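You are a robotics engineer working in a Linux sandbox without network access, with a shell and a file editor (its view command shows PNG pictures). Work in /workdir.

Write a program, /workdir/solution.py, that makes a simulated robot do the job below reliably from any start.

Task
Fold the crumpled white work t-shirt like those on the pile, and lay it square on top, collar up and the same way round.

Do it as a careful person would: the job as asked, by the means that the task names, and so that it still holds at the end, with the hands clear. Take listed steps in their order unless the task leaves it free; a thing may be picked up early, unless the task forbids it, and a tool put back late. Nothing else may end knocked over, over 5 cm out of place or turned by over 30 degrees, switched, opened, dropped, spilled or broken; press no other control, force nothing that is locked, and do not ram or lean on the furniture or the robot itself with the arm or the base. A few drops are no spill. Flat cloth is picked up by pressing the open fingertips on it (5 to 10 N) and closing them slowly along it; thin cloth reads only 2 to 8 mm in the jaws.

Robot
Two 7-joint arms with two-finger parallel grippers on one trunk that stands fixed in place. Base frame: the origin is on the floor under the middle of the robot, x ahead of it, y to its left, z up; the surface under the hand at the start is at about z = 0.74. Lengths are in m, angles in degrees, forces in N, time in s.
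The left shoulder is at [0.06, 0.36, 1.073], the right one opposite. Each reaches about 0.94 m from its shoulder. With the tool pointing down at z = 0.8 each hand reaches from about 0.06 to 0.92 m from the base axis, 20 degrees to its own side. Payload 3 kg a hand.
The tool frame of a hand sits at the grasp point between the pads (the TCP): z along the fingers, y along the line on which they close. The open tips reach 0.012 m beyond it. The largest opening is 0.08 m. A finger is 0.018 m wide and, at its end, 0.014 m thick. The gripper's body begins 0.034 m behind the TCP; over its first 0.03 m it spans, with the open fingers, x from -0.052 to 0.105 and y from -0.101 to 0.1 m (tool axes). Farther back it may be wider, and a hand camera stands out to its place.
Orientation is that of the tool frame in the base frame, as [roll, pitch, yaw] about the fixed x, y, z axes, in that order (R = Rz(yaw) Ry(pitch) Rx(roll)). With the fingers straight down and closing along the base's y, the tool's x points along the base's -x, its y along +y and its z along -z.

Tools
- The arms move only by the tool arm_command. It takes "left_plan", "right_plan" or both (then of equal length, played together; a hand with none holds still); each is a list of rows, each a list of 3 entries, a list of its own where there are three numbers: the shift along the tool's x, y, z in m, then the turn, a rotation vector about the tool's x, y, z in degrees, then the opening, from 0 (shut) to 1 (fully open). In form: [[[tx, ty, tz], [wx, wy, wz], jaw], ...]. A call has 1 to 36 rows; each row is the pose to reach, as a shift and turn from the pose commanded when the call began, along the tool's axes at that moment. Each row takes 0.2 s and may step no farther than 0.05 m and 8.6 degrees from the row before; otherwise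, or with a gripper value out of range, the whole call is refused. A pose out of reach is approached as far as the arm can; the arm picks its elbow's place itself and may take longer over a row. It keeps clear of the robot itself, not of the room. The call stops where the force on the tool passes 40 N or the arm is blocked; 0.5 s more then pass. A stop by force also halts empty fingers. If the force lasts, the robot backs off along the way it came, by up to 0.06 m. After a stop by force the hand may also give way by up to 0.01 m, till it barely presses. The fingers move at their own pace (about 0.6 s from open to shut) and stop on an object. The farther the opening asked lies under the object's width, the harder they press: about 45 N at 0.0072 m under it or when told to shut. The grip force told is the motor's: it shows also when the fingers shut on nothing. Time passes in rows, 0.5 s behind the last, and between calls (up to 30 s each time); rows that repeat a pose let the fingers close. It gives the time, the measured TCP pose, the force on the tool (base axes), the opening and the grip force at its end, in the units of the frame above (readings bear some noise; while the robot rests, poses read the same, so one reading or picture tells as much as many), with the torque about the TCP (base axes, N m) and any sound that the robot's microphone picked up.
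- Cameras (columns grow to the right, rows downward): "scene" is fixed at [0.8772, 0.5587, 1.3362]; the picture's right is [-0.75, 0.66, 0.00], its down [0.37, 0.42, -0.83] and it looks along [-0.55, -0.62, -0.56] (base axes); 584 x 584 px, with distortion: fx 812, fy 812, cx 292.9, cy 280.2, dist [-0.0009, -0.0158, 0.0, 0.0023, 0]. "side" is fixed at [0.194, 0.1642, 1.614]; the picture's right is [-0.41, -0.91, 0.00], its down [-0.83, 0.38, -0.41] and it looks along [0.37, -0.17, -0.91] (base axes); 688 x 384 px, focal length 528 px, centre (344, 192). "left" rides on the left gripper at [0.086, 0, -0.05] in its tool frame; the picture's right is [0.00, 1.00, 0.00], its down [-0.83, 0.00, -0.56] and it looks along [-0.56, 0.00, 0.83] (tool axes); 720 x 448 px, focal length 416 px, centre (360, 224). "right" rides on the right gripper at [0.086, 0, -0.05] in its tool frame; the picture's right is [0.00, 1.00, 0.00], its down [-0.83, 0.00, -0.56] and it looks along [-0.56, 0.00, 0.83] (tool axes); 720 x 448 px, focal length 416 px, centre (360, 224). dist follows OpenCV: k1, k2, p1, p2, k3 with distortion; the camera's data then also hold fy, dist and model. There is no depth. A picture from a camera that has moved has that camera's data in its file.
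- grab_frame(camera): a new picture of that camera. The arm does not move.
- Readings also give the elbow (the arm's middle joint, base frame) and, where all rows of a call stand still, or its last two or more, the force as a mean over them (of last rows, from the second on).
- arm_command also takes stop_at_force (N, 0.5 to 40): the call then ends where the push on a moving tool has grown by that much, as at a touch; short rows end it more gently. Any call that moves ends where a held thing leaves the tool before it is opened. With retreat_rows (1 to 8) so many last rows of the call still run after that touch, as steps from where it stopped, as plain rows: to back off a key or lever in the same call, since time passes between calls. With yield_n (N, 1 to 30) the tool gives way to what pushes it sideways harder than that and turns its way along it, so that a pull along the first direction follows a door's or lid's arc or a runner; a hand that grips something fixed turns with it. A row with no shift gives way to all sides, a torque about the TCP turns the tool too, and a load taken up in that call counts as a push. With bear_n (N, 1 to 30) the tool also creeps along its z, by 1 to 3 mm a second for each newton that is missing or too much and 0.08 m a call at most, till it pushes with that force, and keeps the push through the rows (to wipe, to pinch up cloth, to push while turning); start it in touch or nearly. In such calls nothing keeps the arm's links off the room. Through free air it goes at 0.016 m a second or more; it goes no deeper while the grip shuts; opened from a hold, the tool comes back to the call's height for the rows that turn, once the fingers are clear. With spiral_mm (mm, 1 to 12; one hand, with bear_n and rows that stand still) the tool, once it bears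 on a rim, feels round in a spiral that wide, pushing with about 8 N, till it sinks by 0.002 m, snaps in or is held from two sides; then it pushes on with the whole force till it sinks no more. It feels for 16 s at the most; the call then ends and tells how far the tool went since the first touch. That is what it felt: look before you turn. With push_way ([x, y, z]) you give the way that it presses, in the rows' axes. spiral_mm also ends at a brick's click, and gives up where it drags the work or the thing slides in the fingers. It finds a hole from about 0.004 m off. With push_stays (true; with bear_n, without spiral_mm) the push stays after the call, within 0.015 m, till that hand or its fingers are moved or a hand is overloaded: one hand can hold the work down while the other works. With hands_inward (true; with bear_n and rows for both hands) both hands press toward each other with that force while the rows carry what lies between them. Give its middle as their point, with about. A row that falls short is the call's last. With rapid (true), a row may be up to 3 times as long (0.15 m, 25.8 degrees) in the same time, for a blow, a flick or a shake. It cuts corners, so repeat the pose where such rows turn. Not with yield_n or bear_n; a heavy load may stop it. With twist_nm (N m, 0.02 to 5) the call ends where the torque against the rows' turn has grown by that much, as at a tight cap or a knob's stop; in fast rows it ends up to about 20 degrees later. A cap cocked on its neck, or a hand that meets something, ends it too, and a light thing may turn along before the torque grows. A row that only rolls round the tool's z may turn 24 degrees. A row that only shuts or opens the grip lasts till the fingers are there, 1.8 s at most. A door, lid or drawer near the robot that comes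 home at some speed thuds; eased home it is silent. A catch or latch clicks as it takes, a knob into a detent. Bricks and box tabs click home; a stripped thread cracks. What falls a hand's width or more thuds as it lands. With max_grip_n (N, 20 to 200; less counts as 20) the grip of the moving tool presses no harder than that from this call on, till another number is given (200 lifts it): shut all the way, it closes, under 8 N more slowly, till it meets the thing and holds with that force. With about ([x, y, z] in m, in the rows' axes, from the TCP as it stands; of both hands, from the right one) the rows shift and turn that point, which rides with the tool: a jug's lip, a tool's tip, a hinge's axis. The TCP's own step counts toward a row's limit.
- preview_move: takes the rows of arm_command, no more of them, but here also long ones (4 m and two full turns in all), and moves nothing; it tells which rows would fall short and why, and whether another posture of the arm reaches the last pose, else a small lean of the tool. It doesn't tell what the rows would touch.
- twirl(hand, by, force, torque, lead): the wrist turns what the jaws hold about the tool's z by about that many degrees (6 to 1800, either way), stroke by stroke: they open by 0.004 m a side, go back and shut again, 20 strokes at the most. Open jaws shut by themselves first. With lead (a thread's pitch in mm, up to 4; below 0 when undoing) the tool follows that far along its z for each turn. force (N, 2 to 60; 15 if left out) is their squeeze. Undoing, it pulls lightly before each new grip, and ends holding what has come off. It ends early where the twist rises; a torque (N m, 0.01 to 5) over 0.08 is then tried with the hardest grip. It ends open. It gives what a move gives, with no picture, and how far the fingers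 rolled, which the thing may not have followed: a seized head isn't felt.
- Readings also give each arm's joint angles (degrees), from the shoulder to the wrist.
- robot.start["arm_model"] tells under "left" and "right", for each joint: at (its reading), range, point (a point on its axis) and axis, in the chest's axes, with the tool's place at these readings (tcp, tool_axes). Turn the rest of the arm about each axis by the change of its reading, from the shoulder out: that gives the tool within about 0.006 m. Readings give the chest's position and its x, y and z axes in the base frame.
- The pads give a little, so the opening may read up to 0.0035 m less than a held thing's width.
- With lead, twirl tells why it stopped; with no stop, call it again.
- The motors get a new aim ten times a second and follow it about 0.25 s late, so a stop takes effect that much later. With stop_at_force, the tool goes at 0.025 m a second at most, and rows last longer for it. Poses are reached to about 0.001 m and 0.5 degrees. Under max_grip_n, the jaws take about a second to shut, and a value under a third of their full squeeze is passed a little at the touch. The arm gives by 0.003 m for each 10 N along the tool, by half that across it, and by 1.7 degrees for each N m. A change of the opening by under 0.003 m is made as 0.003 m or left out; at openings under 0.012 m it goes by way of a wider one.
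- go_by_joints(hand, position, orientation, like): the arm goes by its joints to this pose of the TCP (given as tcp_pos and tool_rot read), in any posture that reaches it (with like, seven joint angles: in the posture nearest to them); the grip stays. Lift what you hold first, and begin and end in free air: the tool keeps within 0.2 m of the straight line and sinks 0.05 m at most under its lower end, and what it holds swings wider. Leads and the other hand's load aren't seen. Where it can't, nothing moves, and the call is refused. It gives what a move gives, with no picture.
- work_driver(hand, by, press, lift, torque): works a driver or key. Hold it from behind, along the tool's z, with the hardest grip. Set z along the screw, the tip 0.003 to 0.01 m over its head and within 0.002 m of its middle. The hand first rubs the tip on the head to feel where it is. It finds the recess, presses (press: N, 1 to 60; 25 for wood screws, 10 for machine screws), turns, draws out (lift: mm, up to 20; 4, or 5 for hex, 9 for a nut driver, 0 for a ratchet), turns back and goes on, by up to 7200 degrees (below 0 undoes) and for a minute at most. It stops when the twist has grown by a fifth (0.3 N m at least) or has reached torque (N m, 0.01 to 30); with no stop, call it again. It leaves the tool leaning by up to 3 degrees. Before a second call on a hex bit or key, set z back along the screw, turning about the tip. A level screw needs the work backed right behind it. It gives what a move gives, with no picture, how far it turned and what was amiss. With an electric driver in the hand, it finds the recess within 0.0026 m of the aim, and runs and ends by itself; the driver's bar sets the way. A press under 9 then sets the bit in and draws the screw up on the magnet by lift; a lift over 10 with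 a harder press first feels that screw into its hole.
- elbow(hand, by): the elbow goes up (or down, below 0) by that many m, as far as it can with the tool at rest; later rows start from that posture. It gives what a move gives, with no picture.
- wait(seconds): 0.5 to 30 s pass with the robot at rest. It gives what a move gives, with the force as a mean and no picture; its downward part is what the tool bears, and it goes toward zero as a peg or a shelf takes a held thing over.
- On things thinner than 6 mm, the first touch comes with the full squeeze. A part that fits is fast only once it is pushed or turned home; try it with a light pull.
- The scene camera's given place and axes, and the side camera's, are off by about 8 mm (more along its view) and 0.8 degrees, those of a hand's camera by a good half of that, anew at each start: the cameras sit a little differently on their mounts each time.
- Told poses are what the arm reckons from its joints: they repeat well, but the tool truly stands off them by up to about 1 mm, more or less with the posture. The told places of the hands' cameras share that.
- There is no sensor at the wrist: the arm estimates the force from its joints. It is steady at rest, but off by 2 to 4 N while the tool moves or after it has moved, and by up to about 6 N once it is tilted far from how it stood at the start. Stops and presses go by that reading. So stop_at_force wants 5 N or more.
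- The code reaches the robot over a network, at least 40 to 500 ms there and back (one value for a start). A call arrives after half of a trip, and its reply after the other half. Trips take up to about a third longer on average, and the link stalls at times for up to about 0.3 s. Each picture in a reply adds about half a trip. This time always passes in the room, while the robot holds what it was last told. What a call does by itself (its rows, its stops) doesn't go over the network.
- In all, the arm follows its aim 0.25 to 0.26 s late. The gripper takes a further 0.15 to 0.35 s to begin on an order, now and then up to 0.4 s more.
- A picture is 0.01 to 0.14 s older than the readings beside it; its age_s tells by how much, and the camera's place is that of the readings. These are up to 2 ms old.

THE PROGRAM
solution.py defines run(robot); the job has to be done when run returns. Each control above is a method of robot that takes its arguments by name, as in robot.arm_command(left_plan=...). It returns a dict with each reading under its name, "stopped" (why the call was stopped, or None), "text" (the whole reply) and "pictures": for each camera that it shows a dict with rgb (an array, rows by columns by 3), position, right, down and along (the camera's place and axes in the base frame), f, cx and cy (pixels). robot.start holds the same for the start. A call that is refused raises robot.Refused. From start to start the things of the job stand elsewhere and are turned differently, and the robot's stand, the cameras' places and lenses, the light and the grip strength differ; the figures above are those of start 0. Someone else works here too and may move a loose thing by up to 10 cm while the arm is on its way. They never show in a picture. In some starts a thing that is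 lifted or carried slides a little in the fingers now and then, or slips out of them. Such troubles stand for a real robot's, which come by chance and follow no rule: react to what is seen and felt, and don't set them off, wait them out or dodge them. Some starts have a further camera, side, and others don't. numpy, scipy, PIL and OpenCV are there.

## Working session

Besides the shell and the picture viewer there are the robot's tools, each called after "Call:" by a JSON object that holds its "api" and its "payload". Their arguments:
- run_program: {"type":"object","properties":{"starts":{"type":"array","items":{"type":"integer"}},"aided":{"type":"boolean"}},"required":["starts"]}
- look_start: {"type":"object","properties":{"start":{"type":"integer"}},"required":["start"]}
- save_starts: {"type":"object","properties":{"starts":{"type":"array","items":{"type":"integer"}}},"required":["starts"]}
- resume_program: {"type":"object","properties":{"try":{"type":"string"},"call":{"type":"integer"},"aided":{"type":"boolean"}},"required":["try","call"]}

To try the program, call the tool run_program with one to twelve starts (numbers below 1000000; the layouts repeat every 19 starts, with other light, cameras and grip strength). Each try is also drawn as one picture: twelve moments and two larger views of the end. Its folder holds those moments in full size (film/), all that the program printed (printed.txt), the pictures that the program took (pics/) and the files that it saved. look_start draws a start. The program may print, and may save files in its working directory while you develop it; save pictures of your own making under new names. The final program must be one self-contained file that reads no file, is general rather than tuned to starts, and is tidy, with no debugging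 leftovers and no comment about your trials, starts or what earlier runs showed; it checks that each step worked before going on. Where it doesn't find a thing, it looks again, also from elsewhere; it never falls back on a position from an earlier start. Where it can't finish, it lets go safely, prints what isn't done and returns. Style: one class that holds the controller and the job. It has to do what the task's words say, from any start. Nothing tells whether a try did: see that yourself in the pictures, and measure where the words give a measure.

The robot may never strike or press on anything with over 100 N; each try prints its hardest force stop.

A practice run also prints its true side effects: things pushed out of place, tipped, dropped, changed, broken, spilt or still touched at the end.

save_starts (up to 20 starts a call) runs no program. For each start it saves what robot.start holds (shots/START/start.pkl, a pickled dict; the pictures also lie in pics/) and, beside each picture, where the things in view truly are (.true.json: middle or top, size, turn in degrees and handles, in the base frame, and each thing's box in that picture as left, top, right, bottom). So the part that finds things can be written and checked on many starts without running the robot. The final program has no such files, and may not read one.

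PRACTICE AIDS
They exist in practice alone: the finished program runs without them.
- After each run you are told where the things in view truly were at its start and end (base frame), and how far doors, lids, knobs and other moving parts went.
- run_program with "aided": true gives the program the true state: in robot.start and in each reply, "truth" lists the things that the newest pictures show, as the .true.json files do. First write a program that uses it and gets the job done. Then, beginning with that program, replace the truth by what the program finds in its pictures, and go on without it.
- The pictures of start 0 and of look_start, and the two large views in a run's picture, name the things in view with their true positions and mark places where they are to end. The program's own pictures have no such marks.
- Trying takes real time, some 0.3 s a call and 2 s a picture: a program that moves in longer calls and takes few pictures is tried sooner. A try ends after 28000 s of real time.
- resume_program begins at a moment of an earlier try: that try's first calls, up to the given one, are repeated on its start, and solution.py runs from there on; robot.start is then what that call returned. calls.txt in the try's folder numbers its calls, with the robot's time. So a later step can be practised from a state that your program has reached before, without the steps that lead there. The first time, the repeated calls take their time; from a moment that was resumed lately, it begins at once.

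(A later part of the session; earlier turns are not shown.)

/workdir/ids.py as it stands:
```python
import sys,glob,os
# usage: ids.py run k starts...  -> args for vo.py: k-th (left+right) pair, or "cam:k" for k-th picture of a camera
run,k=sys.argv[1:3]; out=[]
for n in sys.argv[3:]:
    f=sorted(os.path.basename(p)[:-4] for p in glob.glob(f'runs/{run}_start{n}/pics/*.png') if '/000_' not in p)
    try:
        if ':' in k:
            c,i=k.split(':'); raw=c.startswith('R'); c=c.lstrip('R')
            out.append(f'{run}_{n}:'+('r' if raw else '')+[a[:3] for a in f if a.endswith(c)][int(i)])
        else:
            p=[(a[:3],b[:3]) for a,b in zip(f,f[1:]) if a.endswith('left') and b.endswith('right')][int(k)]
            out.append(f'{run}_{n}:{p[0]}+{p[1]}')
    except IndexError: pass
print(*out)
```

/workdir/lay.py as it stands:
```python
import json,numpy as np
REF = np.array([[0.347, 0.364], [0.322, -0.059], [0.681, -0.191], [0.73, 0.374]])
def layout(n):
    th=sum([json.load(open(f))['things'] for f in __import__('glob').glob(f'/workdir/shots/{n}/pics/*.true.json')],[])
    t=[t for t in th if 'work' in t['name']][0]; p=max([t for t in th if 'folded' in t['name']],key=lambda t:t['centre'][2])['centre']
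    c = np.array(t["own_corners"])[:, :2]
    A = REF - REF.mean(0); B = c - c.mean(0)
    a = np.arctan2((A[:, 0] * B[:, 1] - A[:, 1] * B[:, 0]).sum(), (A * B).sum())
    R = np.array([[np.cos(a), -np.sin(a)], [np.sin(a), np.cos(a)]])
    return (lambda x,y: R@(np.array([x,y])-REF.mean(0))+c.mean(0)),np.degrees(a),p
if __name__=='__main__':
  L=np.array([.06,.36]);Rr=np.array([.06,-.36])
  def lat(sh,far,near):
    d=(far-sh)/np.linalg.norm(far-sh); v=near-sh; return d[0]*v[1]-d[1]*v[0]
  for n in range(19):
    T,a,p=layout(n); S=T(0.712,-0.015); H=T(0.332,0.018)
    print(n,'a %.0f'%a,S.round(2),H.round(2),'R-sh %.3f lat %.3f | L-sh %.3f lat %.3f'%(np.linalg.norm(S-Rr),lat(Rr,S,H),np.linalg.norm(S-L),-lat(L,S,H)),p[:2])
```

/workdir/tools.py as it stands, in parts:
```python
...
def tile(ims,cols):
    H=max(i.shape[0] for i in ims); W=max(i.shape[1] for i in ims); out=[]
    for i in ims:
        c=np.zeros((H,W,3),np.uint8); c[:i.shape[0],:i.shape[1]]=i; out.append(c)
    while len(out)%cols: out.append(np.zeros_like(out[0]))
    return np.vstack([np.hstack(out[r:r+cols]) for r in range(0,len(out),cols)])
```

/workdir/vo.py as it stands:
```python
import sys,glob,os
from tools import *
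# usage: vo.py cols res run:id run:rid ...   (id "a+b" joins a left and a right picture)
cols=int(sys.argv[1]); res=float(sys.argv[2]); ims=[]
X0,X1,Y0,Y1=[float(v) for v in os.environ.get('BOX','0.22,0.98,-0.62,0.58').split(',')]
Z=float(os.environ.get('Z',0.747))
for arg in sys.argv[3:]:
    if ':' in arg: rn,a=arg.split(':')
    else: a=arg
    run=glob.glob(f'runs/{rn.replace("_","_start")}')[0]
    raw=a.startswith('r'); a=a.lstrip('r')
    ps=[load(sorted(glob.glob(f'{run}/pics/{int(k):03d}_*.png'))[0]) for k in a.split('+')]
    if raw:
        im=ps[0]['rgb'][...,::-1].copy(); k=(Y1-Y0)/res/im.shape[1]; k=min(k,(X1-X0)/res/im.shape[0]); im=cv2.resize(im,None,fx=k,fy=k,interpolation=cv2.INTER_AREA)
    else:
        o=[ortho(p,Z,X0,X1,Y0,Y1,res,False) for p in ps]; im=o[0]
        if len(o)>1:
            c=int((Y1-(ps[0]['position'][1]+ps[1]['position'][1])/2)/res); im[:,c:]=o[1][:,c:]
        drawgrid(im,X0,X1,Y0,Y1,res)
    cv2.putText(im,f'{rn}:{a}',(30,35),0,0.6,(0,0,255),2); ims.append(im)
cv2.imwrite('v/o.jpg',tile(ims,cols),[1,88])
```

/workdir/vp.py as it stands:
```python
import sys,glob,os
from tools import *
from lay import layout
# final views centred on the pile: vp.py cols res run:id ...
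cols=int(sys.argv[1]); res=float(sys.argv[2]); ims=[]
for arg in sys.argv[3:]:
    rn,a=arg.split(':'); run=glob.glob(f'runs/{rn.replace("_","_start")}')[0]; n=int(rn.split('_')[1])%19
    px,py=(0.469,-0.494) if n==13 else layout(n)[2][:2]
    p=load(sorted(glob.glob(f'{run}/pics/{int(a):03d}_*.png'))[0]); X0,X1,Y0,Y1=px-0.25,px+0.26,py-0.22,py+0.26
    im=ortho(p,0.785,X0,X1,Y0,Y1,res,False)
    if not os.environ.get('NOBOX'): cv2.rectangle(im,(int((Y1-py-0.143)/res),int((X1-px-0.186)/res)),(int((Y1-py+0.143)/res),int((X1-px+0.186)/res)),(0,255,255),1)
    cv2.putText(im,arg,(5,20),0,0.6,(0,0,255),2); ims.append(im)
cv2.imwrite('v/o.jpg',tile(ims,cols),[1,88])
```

View /workdir/v/s.jpg

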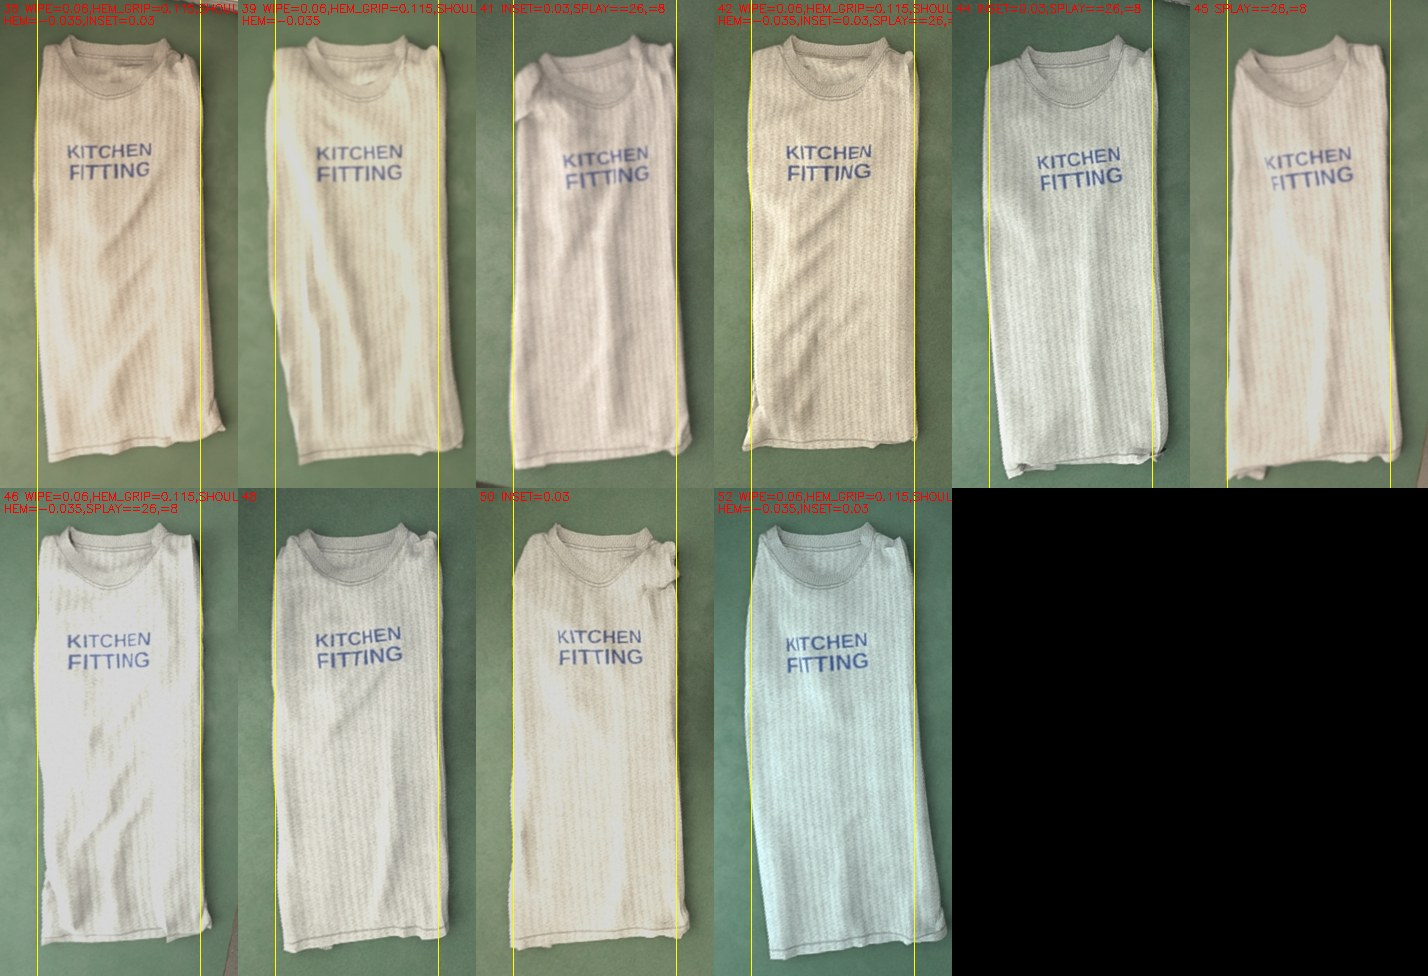

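View /workdir/v/o.jpg

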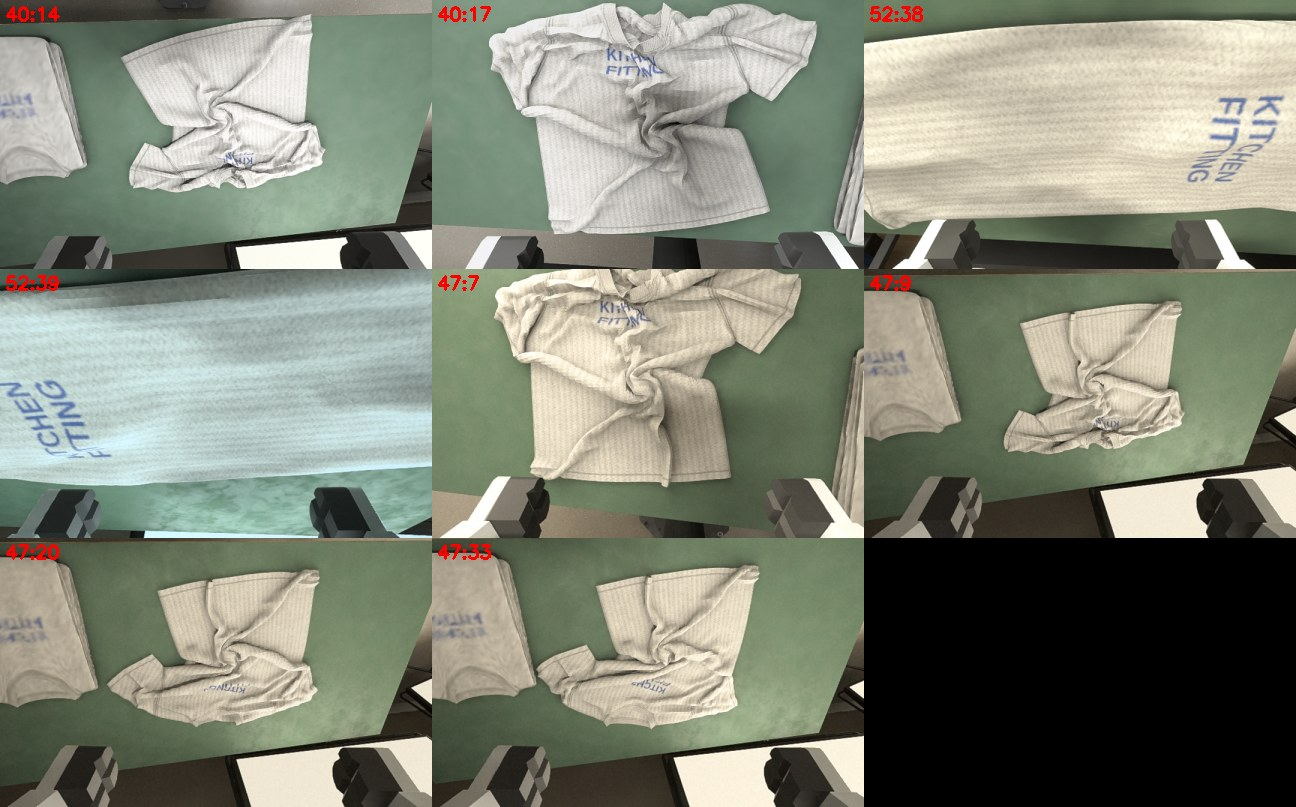

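```bash
cd /workdir && ls runs | sed 's/_start.*//' | uniq -c | tr '\n' ' '; sed -n '/^def carry/,/^def pile_look/p;/^D = /,$p' exp009.py | cut -c1-260; S=$(ls runs | grep ^009 | sed 's/.*start//' | grep -v '^13$'); python3 vp.py 6 0.0021 $(python3 ids.py 009 right:-1 $S) $(python3 ids.py 011 right:-1 $(ls runs | grep ^011 | sed 's/.*start//'))
```

```text
      1 002       3 003       8 004       8 005       1 006      12 007      12 008      12 009      12 010      12 011      12 012      12 013 def carry(b, V, pile, c, phi, span, dry=False):
    px, py = pile[:2]
    v = unit(phi); span += 0.003
    h1, H, sp = V["h1"], V["H"], V["splay"]
    c1 = c + V["fwd"] * v
    if not b.go(pair(c - V["back"] * v, phi, h1, span, splay=sp), pair(c1 - 0.06 * v, phi, h1, span, splay=sp), pair(c1, phi, H, span, splay=sp), step=0.025, tag="tuck"): return "tuck"
    if not dry: b.snap("scene")
    D, l = trail(H); d = D - l / 2
    f = c1 - d * v
    for to in (165, V["phi1"]):
        legs = []
        n = int(np.ceil((to - phi) / 6))
        for k in range(1, n + 1):
            a = phi + (to - phi) * k / n
            f = f + V["R"] * np.radians(to - phi) / n * unit(a)
            legs.append(pair(f + d * unit(a), a, H, span, splay=sp))
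        phi = to
        if not b.go(*legs, step=0.03, tag="turn"): return "turn"
        if to == 165 and "a" in V["elb"]: elbows(b)
    if not dry: b.snap("scene")
    def within(c, a, h, most, tip=0):
        for dy in np.arange(0, 0.3, 0.004):
            p = pair(c + [0, dy], a, h, span, most=most, splay=sp, tip=tip)
            if stretch("left", p["left"]) < 0.708: break
        if dy > 0.01: note("   shifted", round(dy, 3))
        return p
    f1 = np.array([px + 0.186 - l / 2 + V["run"] + 0.04, py + 0.24]); f2 = np.array([px + 0.186 - l / 2 + V["run"], py - V["over"]])
    legs = []
    for t in np.linspace(0, 1, 9)[1:]:
        a = phi + (V["phi2"] - phi) * smooth(2 * t - 1)
        legs.append(within(f + (f1 - f) * t + d * unit(a), a, H, 60))
    for t in np.linspace(0, 1, 9)[1:]:
        a = V["phi2"] + (180 - V["twist"] - V["phi2"]) * t
        legs.append(within(f1 + (f2 - f1) * t + d * unit(a), a, H + 0.035 * t, 60))
    if not b.go(*legs, step=0.03, tag="carry"): return "carry"
    if "b" in V["elb"]: elbows(b)
    if not dry: b.snap("scene")
    legs = []
    for t in np.linspace(0, 1, 8)[1:]:
        h = H + (0.03 - H) * t
        legs.append(within(np.array([px + 0.186 + V["run"] * (1 - t) - trail(h)[0] - 0.02 * t, py - V["over"] * (1 - t)]), 180 - V["twist"] * (1 - smooth(t)), h + 0.04, min(60, 30 + 220 * (h - 0.03)), V["tip"] * min(1, 2 * t)))
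    if not b.go(*legs, step=0.025, tag="lay"): return "lay"
    b.release(away={"left": [0.02, 0.04, 0.02], "right": [0.02, 0, 0.02]})

def pile_look(b, pile):
D = dict(M=0, beta=10, sy=-0.004, hy=0.025, sjaw=0.55, ds=0.05, dh=-0.035, lean=0, low=0.09, inset=0.015, cross=0.365, force=7,
         h1=0.2, H=0.18, back=0.04, fwd=0.26, R=0.04, phi1=235, phi2=222, run=0.03, over=0.0, twist=0, splay=0, tip=0, elb="")
VARIANTS = {0.5774: dict(M=265), 0.5449: dict(M=270, h1=0.24, H=0.22, fwd=0.22, ds=0.03), 0.4613: dict(M=260, h1=0.17, H=0.13, fwd=0.3, sjaw=0.4), 0.6414: dict(M=255, twist=12, force=10),
            0.5956: dict(h1=0.24, H=0.22, fwd=0.22, ds=0.03), 0.5087: dict(force=10), 0.4928: dict(H=0.13, fwd=0.3, sjaw=0.4), 0.437: dict(phi1=260, run=0.08, twist=12, inset=0.01),
            0.5733: dict(phi1=215, phi2=210, R=0.0, force=10), 0.5036: dict(phi1=250, twist=12, over=0.02, sjaw=0.4), 0.4827: dict(h1=0.26, H=0.26, fwd=0.18, ds=0.02, dh=-0.05, inset=0.01), 0.5178: dict(h1=0.25, H=0.15, R=0.08, phi1=250, run=0.08, over=0.02, d
```

View /workdir/v/o.jpg

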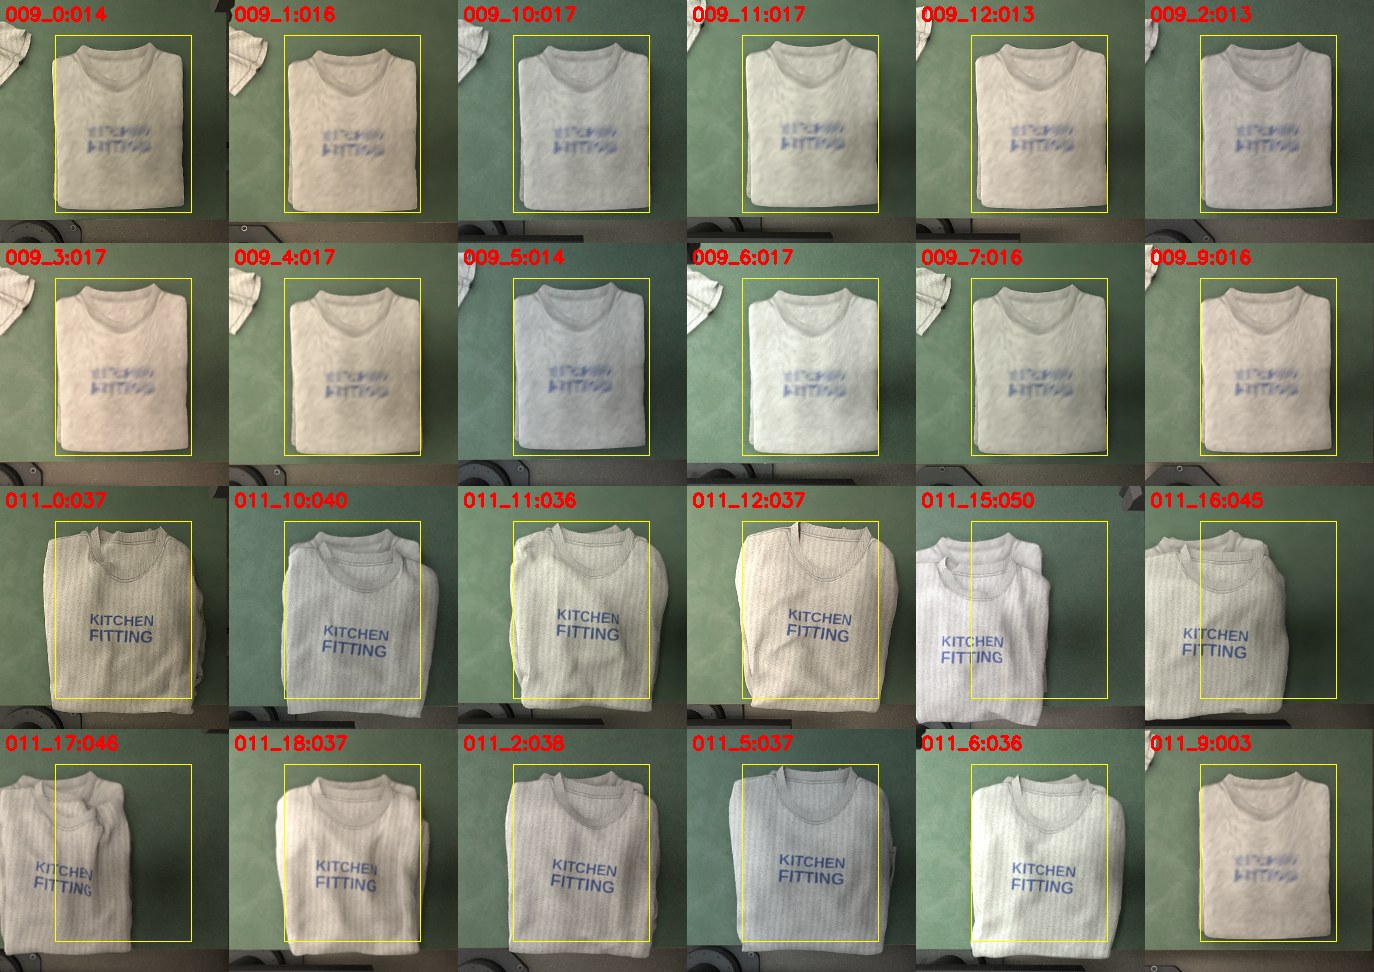

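```bash
cd /workdir && grep -A1 "^D = " runs/011_start0/solution.py | cut -c1-300; for s in 0 10 11 12 15 16 17 18 2 5 6; do echo -n "$s: "; head -1 runs/011_start$s/log.txt | cut -c1-150; grep "^strip" runs/011_start$s/log.txt | head -1 | sed 's/[0-9.]*:[-0-9.]*+//g'; done; sed -n '/^def run/,$p' runs/011_start0/solution.py | tail -22 | cut -c1-200
```

```text
D = dict(M=0, beta=12, sy=0.004, hy=0.025, sjaw=0.55, ds=0.03, dh=-0.03, lean=15, low=0.09, inset=0.045, cross=0.365, force=7, jaw=1.0, strokes=1, shut=4,
         splay=12, tip=15, tilt=0, slide=0)
0: {'inset': 0.06}
strip 13.4 len 0.660 0.290 0.304 0.309 0.314 0.304 0.297 0.290 0.272
10: {'strokes': 2, 'jaw': 0.8, 'force': 10, 'inset': 0.03, 'splay': 6, 'tilt': 12, 'sy': -0.004, 'ds': 0.04}
strip 11.1 len 0.679 0.275 0.274 0.278 0.283 0.284 0.289 0.295 0.292
11: {'inset': 0.03, 'splay': 6}
strip 13.0 len 0.669 0.247 0.256 0.258 0.262 0.265 0.269 0.273 0.271
12: {'force': 10, 'shut': 1, 'inset': 0.02, 'splay': 0, 'tilt': 20, 'sy': 0.012, 'ds': 0.01, 'dh': -0.04}
strip 12.0 len 0.658 0.258 0.259 0.261 0.261 0.260 0.258 0.268 0.265
15: {'strokes': 2, 'tilt': 12, 'sy': 0.012, 'ds': 0.02, 'slide': 1}
strip 12.7 len 0.677 0.248 0.259 0.266 0.274 0.276 0.284 0.288 0.288
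16: {'force': 14, 'inset': 0.06, 'slide': 1}
strip 11.6 len 0.686 0.278 0.294 0.296 0.294 0.285 0.288 0.286 0.278
17: {'force': 10, 'inset': 0.075, 'splay': 16, 'tilt': 12, 'slide': 1}
strip 14.4 len 0.695 0.253 0.260 0.256 0.257 0.260 0.263 0.258 0.262
18: {'force': 14, 'sy': 0.012, 'ds': 0.02}
strip 10.9 len 0.686 0.251 0.263 0.267 0.269 0.277 0.279 0.282 0.283
2: {'force': 22, 'shut': 8, 'tilt': 20}
strip 12.2 len 0.687 0.281 0.292 0.293 0.291 0.290 0.284 0.282 0.279
5: {'force': 14, 'inset': 0.03, 'splay': 6, 'tilt': 12}
strip 12.9 len 0.670 0.290 0.286 0.293 0.297 0.291 0.284 0.276 0.260
6: {}
strip 13.3 len 0.670 0.286 0.292 0.297 0.302 0.298 0.291 0.286 0.275
def run(robot):
    b = Base(robot)
    V = {**D, **VARIANTS[robot.start["left_tcp_pos"][0]]}
    note(VARIANTS[robot.start["left_tcp_pos"][0]])
    pile = max([t for t in robot.start["truth"] if "folded" in t["name"]], key=lambda t: t["centre"][2])["centre"]
    b.survey(0.25, -0.3)
    beta = z_lay(b, V, pile)
    if beta is None: return
    c, phi, span = find_cross(b, V, beta)
    if not deep_pinch(b, pair(c, phi, 0.024, span, V["jaw"], 25, V["splay"]), V): return
    carry(b, V, pile, c, phi, span)
    pile_look(b, pile)
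    if V["slide"]: slide(b, pile)
```

```bash
cd /workdir && python3 - <<'EOF'
from fin import *
import os
ims=[]
for s in (38,41,44,45,46,48,39,42,50):
    run=f'runs/013_start{s}'; L=open(run+'/log.txt').read()
    t=[float(x) for x in re.findall(r'\[([\d.]+)\] lay_on_pile',L)]
    fs=[f for f in sorted(glob.glob(run+'/film/*.png')) if t[0]-1.5<=int(f.split('_')[-1][:-5])<=t[2]-1]
    for f in fs:
        im=cv2.imread(f); cv2.putText(im,f'{s} {f.split("_")[-1]} {t[0]} {t[1]} {t[2]}',(5,20),0,0.6,(0,0,255),2); ims.append(im)
print(len(ims),ims[0].shape)
k=470/ims[0].shape[1]
cv2.imwrite('v/o.jpg',tools.tile([cv2.resize(i,None,fx=k,fy=k,interpolation=cv2.INTER_AREA) for i in ims[:12]],3),[1,88])
EOF
```

```text
9 (400, 640, 3)
```

View /workdir/v/o.jpg

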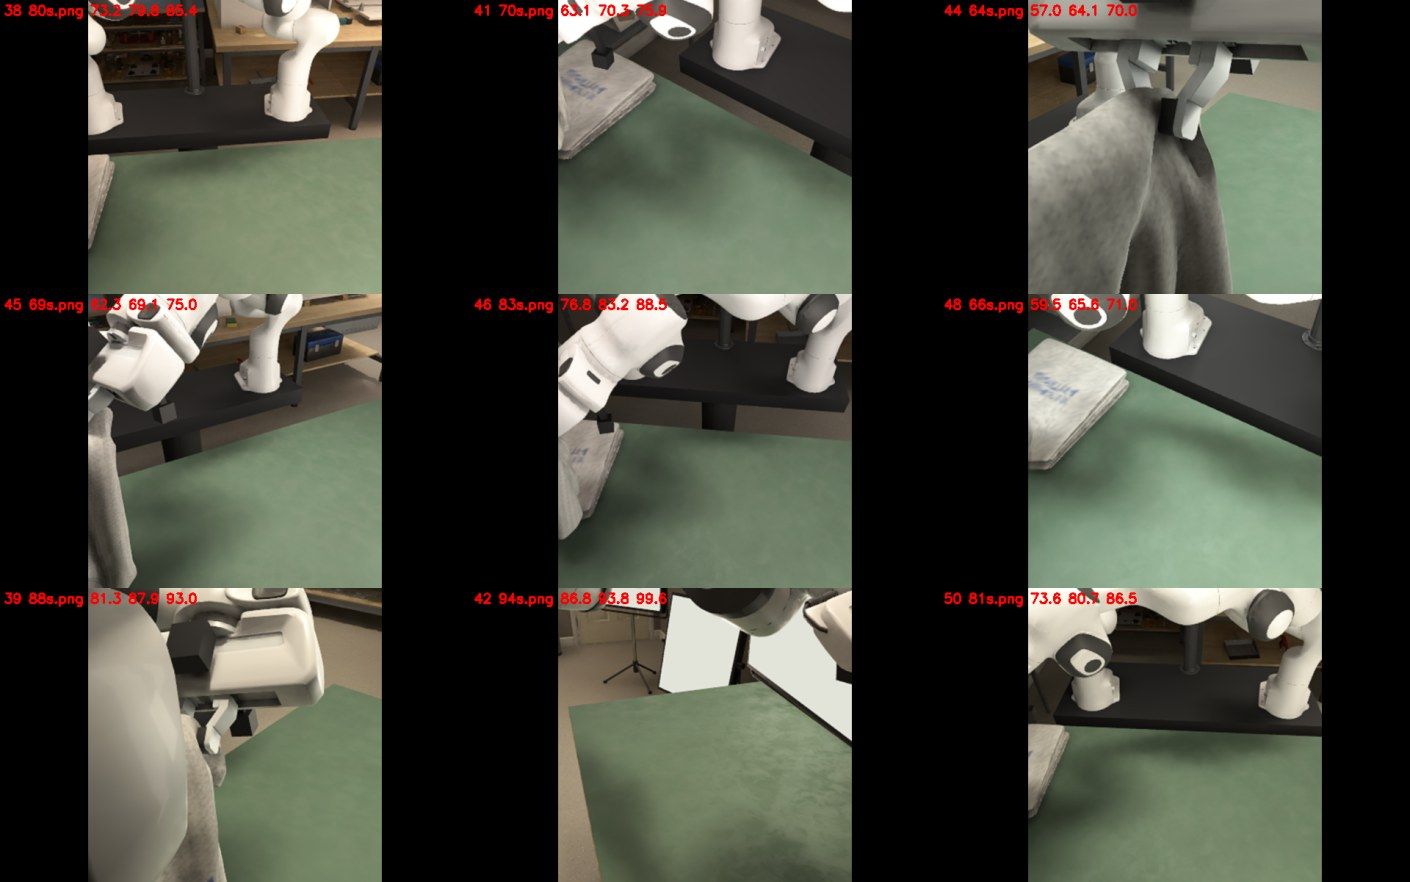

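```bash
cd /workdir && python3 - <<'EOF'
import glob,re,numpy as np
np.set_printoptions(suppress=True,linewidth=200)
print('run span | lateral(+left),normal(+hem side),depth mm: hemL hemR sleeveR sleeveL neck')
for run in sorted(glob.glob('runs/01[12]_*')):
    L=open(run+'/log.txt').read().split('\n')
    k=[i for i,l in enumerate(L) if '] raise' in l]
    if not k or 'truth' not in L[k[0]+1]: continue
    l,r=[np.array(eval(x)) for x in re.findall(r'\| [lr] (\[.*?\])',L[k[0]])]
    u=l-r; span=np.linalg.norm(u); u/=span; v=np.array([-u[1],u[0],0]); F=np.array([u,v,[0,0,-1]]); c=(l+r)/2
    t=eval(L[k[0]+1].split('truth')[1]); P=(np.array(t['own_corners']+[t['neck']])-c)@F.T*1000
    t0=eval([x for x in L[:k[0]] if 'truth' in x][-1].split('truth')[1]); Q=(np.array(t0['own_corners']+[t0['neck']])-c)@F.T*1000
    print(run[5:].replace('_start','_').ljust(7),'%.0f'%(span*1000),'|',*['%4.0f>%4.0f %3.0f %3.0f |'%(q[0],*p) for p,q in zip(P,Q)])
EOF
```

```text
run span | lateral(+left),normal(+hem side),depth mm: hemL hemR sleeveR sleeveL neck
011_0   190 |    5>  17  10 260 |  -93>-129  44 271 |   23> -68   2 269 |  -50>  45   2 287 |  -43> -22 -29 364 |
011_10  227 |   46>  79   8 294 | -103>-136   4 307 |   43> -29 -21 226 |  -71>  -1   8 241 |   -1>  -5 -28 320 |
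011_11  206 |   33>  46  35 281 | -104>-118  14 291 |   37>   6 -21 246 |  -13>  15  21 271 |  -27> -21 -23 354 |
011_12  222 |   -5>  38  24 285 |  -97>-116  27 291 |   29> -44 -10 253 |  -64>  27   7 300 |  -36> -48 -46 370 |
011_15  189 |   48>  64  20 267 | -103>-111  14 269 |   56>  38 -10 188 |  -63> -28   3 231 |   -6>  -4 -13 312 |
011_16  170 |   -6>  -4  21 267 | -120>-136  22 325 |   22> -22 -21 221 |  -57>  -6  -9 257 |  -47> -50 -18 335 |
011_17  111 |   28>  36   4 301 | -126>-111  11 325 |   36>  16 -19 223 | -118> -30  10 274 |  -44> -47 -36 329 |
011_18  189 |   34>  61  13 302 | -115>-129  18 317 |   45>   7  -5 220 |  -76>  -4   0 276 |   -7>   1 -27 335 |
011_2   203 |   18>  30  13 280 | -118>-154  24 314 |   40> -55 -10 225 |  -54>  15 -15 266 |  -33> -36 -28 341 |
011_5   236 |   -2>  68  18 279 |  -98>-129  27 273 |   29> -64  -2 266 |  -53>  32 -20 277 |  -39> -20 -36 363 |
011_6   213 |    1>  25  14 278 | -100>-118  34 291 |   30> -54   8 250 |  -56>  45  17 263 |  -33> -17 -26 352 |
012_19  172 |   39>  58  18 285 |  -66> -58  15 288 |   39> -59   8 261 |  -36>  60  -2 247 |  -29> -33 -28 350 |
012_20  175 |   24>  34  11 307 |  -12> -53  16 296 |   56>   5 -11 271 |  -59>  60   5 233 |  -17> -33 -21 337 |
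012_21  180 |   54>  93  14 318 |  -25> -67  14 299 |   54>   7 -25 269 |  -57>   5  13 240 |    5>  -8 -27 341 |
012_22  202 |   38>  58  10 297 |  -55> -59  25 267 |   66> -10  21 283 |  -20>  81 -19 247 |  -10>  -6 -18 362 |
012_23  191 |   27>  68  25 245 |  -80> -79  12 271 |   45> -96 -25 268 |  -27>  13  -6 272 |  -27> -35 -49 390 |
012_25  176 |   35>  73   9 314 |  -25> -43   6 308 |   68>  44 -18 247 |  -48>  47  11 233 |   -4> -16 -22 329 |
012_26  197 |  103> 109  18 318 |  -60>-105  -2 310 |   45> -19   6 266 |  -43>  96   7 229 |  -15>  -3 -35 332 |
012_27  175 |    5>  15  13 269 |  -72> -95  30 274 |   52> -15  11 278 |  -30>  57  19 263 |  -27> -18 -20 365 |
012_31  189 |   46>  73   4 284 |  -39> -51  13 268 |   59> -36   5 286 |  -24> 117  24 265 |  -33> -40 -37 366 |
012_32  194 |   60>  70  18 302 |   -7> -29  15 279 |   60>  14  19 274 |  -35>  20  15 229 |  -40> -50 -26 340 |
012_33  183 |   37>  61   8 300 |  -17> -68  21 302 |   62>  18 -10 268 |  -36>  55  -5 230 |  -15> -23 -19 334 |
```

```bash
cd /workdir && python3 - <<'EOF'
import glob,re,numpy as np
np.set_printoptions(suppress=True,linewidth=200)
print('run span H w | lateral before>after, back distance: hemL hemR sleeveR sleeveL neck')
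for run in sorted(glob.glob('runs/00[789]_*')):
    try: L=open(run+'/log.txt').read().split('\n')
    except: continue
    k=[i for i,l in enumerate(L) if '] tuck' in l]
    if not k: continue
    k=k[-1]; p=[i for i,l in enumerate(L[:k]) if '] pinch' in l][-1]
    tl=[x for x in L[k+1:k+3] if 'truth' in x]
    if not tl: print(run,'no truth'); continue
    def fr(line):
        l,r=[np.array(eval(x)) for x in re.findall(r'\| [lr] (\[.*?\])',line)]
        u=l-r; span=np.linalg.norm(u); u/=span; return np.array([u,[u[1],-u[0],0],[0,0,1]]),(l+r)/2*[1,1,0]+[0,0,0.74],span,l[2]-0.74
    F,c,span,H=fr(L[k]); F0,c0,_,_=fr(L[p])
    t=eval(tl[0].split('truth')[1]); P=(np.array(t['own_corners']+[t['neck']])-c)@F.T*1000
    t0=eval([x for x in L[:p] if 'truth' in x][-1].split('truth')[1]); Q=(np.array(t0['own_corners']+[t0['neck']])-c0)@F0.T*1000
    print(run[5:].replace('_start','_').ljust(7),'%.0f %.2f'%(span*1000,H),re.findall(r'w=(\S+)',L[p]),*['%4.0f>%4.0f %4.0f|'%(q[0],p[0],p[1]) for p,q in zip(P,Q)])
EOF
```

```text
run span H w | lateral before>after, back distance: hemL hemR sleeveR sleeveL neck
008_1   241 0.04 ['0.0038', '0.0073']    8>  26  177| -105> -95  164|   35> -19  205|  -98> -58  220|   -8> -24  332|
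008_10  243 0.04 ['0.0076', '0.0059']   29>  36  116| -111>-112   97|   51>  52  195|  -90> -90  170|   10>  13  318|
008_11  243 0.04 ['0.0045', '0.0067']   21>  25  182| -125>-126  209|   36> -24  217| -100> -28  231|   -4> -11  322|
008_3   241 0.04 ['0.005', '0.0062']    7>  13   88| -130>-139   84|   38>  42  200| -113>-113  188|    6>  12  331|
008_4   245 0.04 ['0.0078', '0.0039']   61>  63   99| -123>-128  106|   47>  57  204|  -84> -81  191|   13>  30  332|
008_6   256 0.04 ['0.0061', '0.0068']   33>  38  130| -122>-140  119|   43>  37  195| -100> -79  201|   11>  33  325|
008_7   254 0.04 ['0.0042', '0.0065']    9>  16  146| -110>-110  159|   32> -13  221|  -94> -31  225|   -4>  -2  334|Traceback (most recent call last):
  File "<stdin>", line 9, in <module>
IndexError: list index out of range
```

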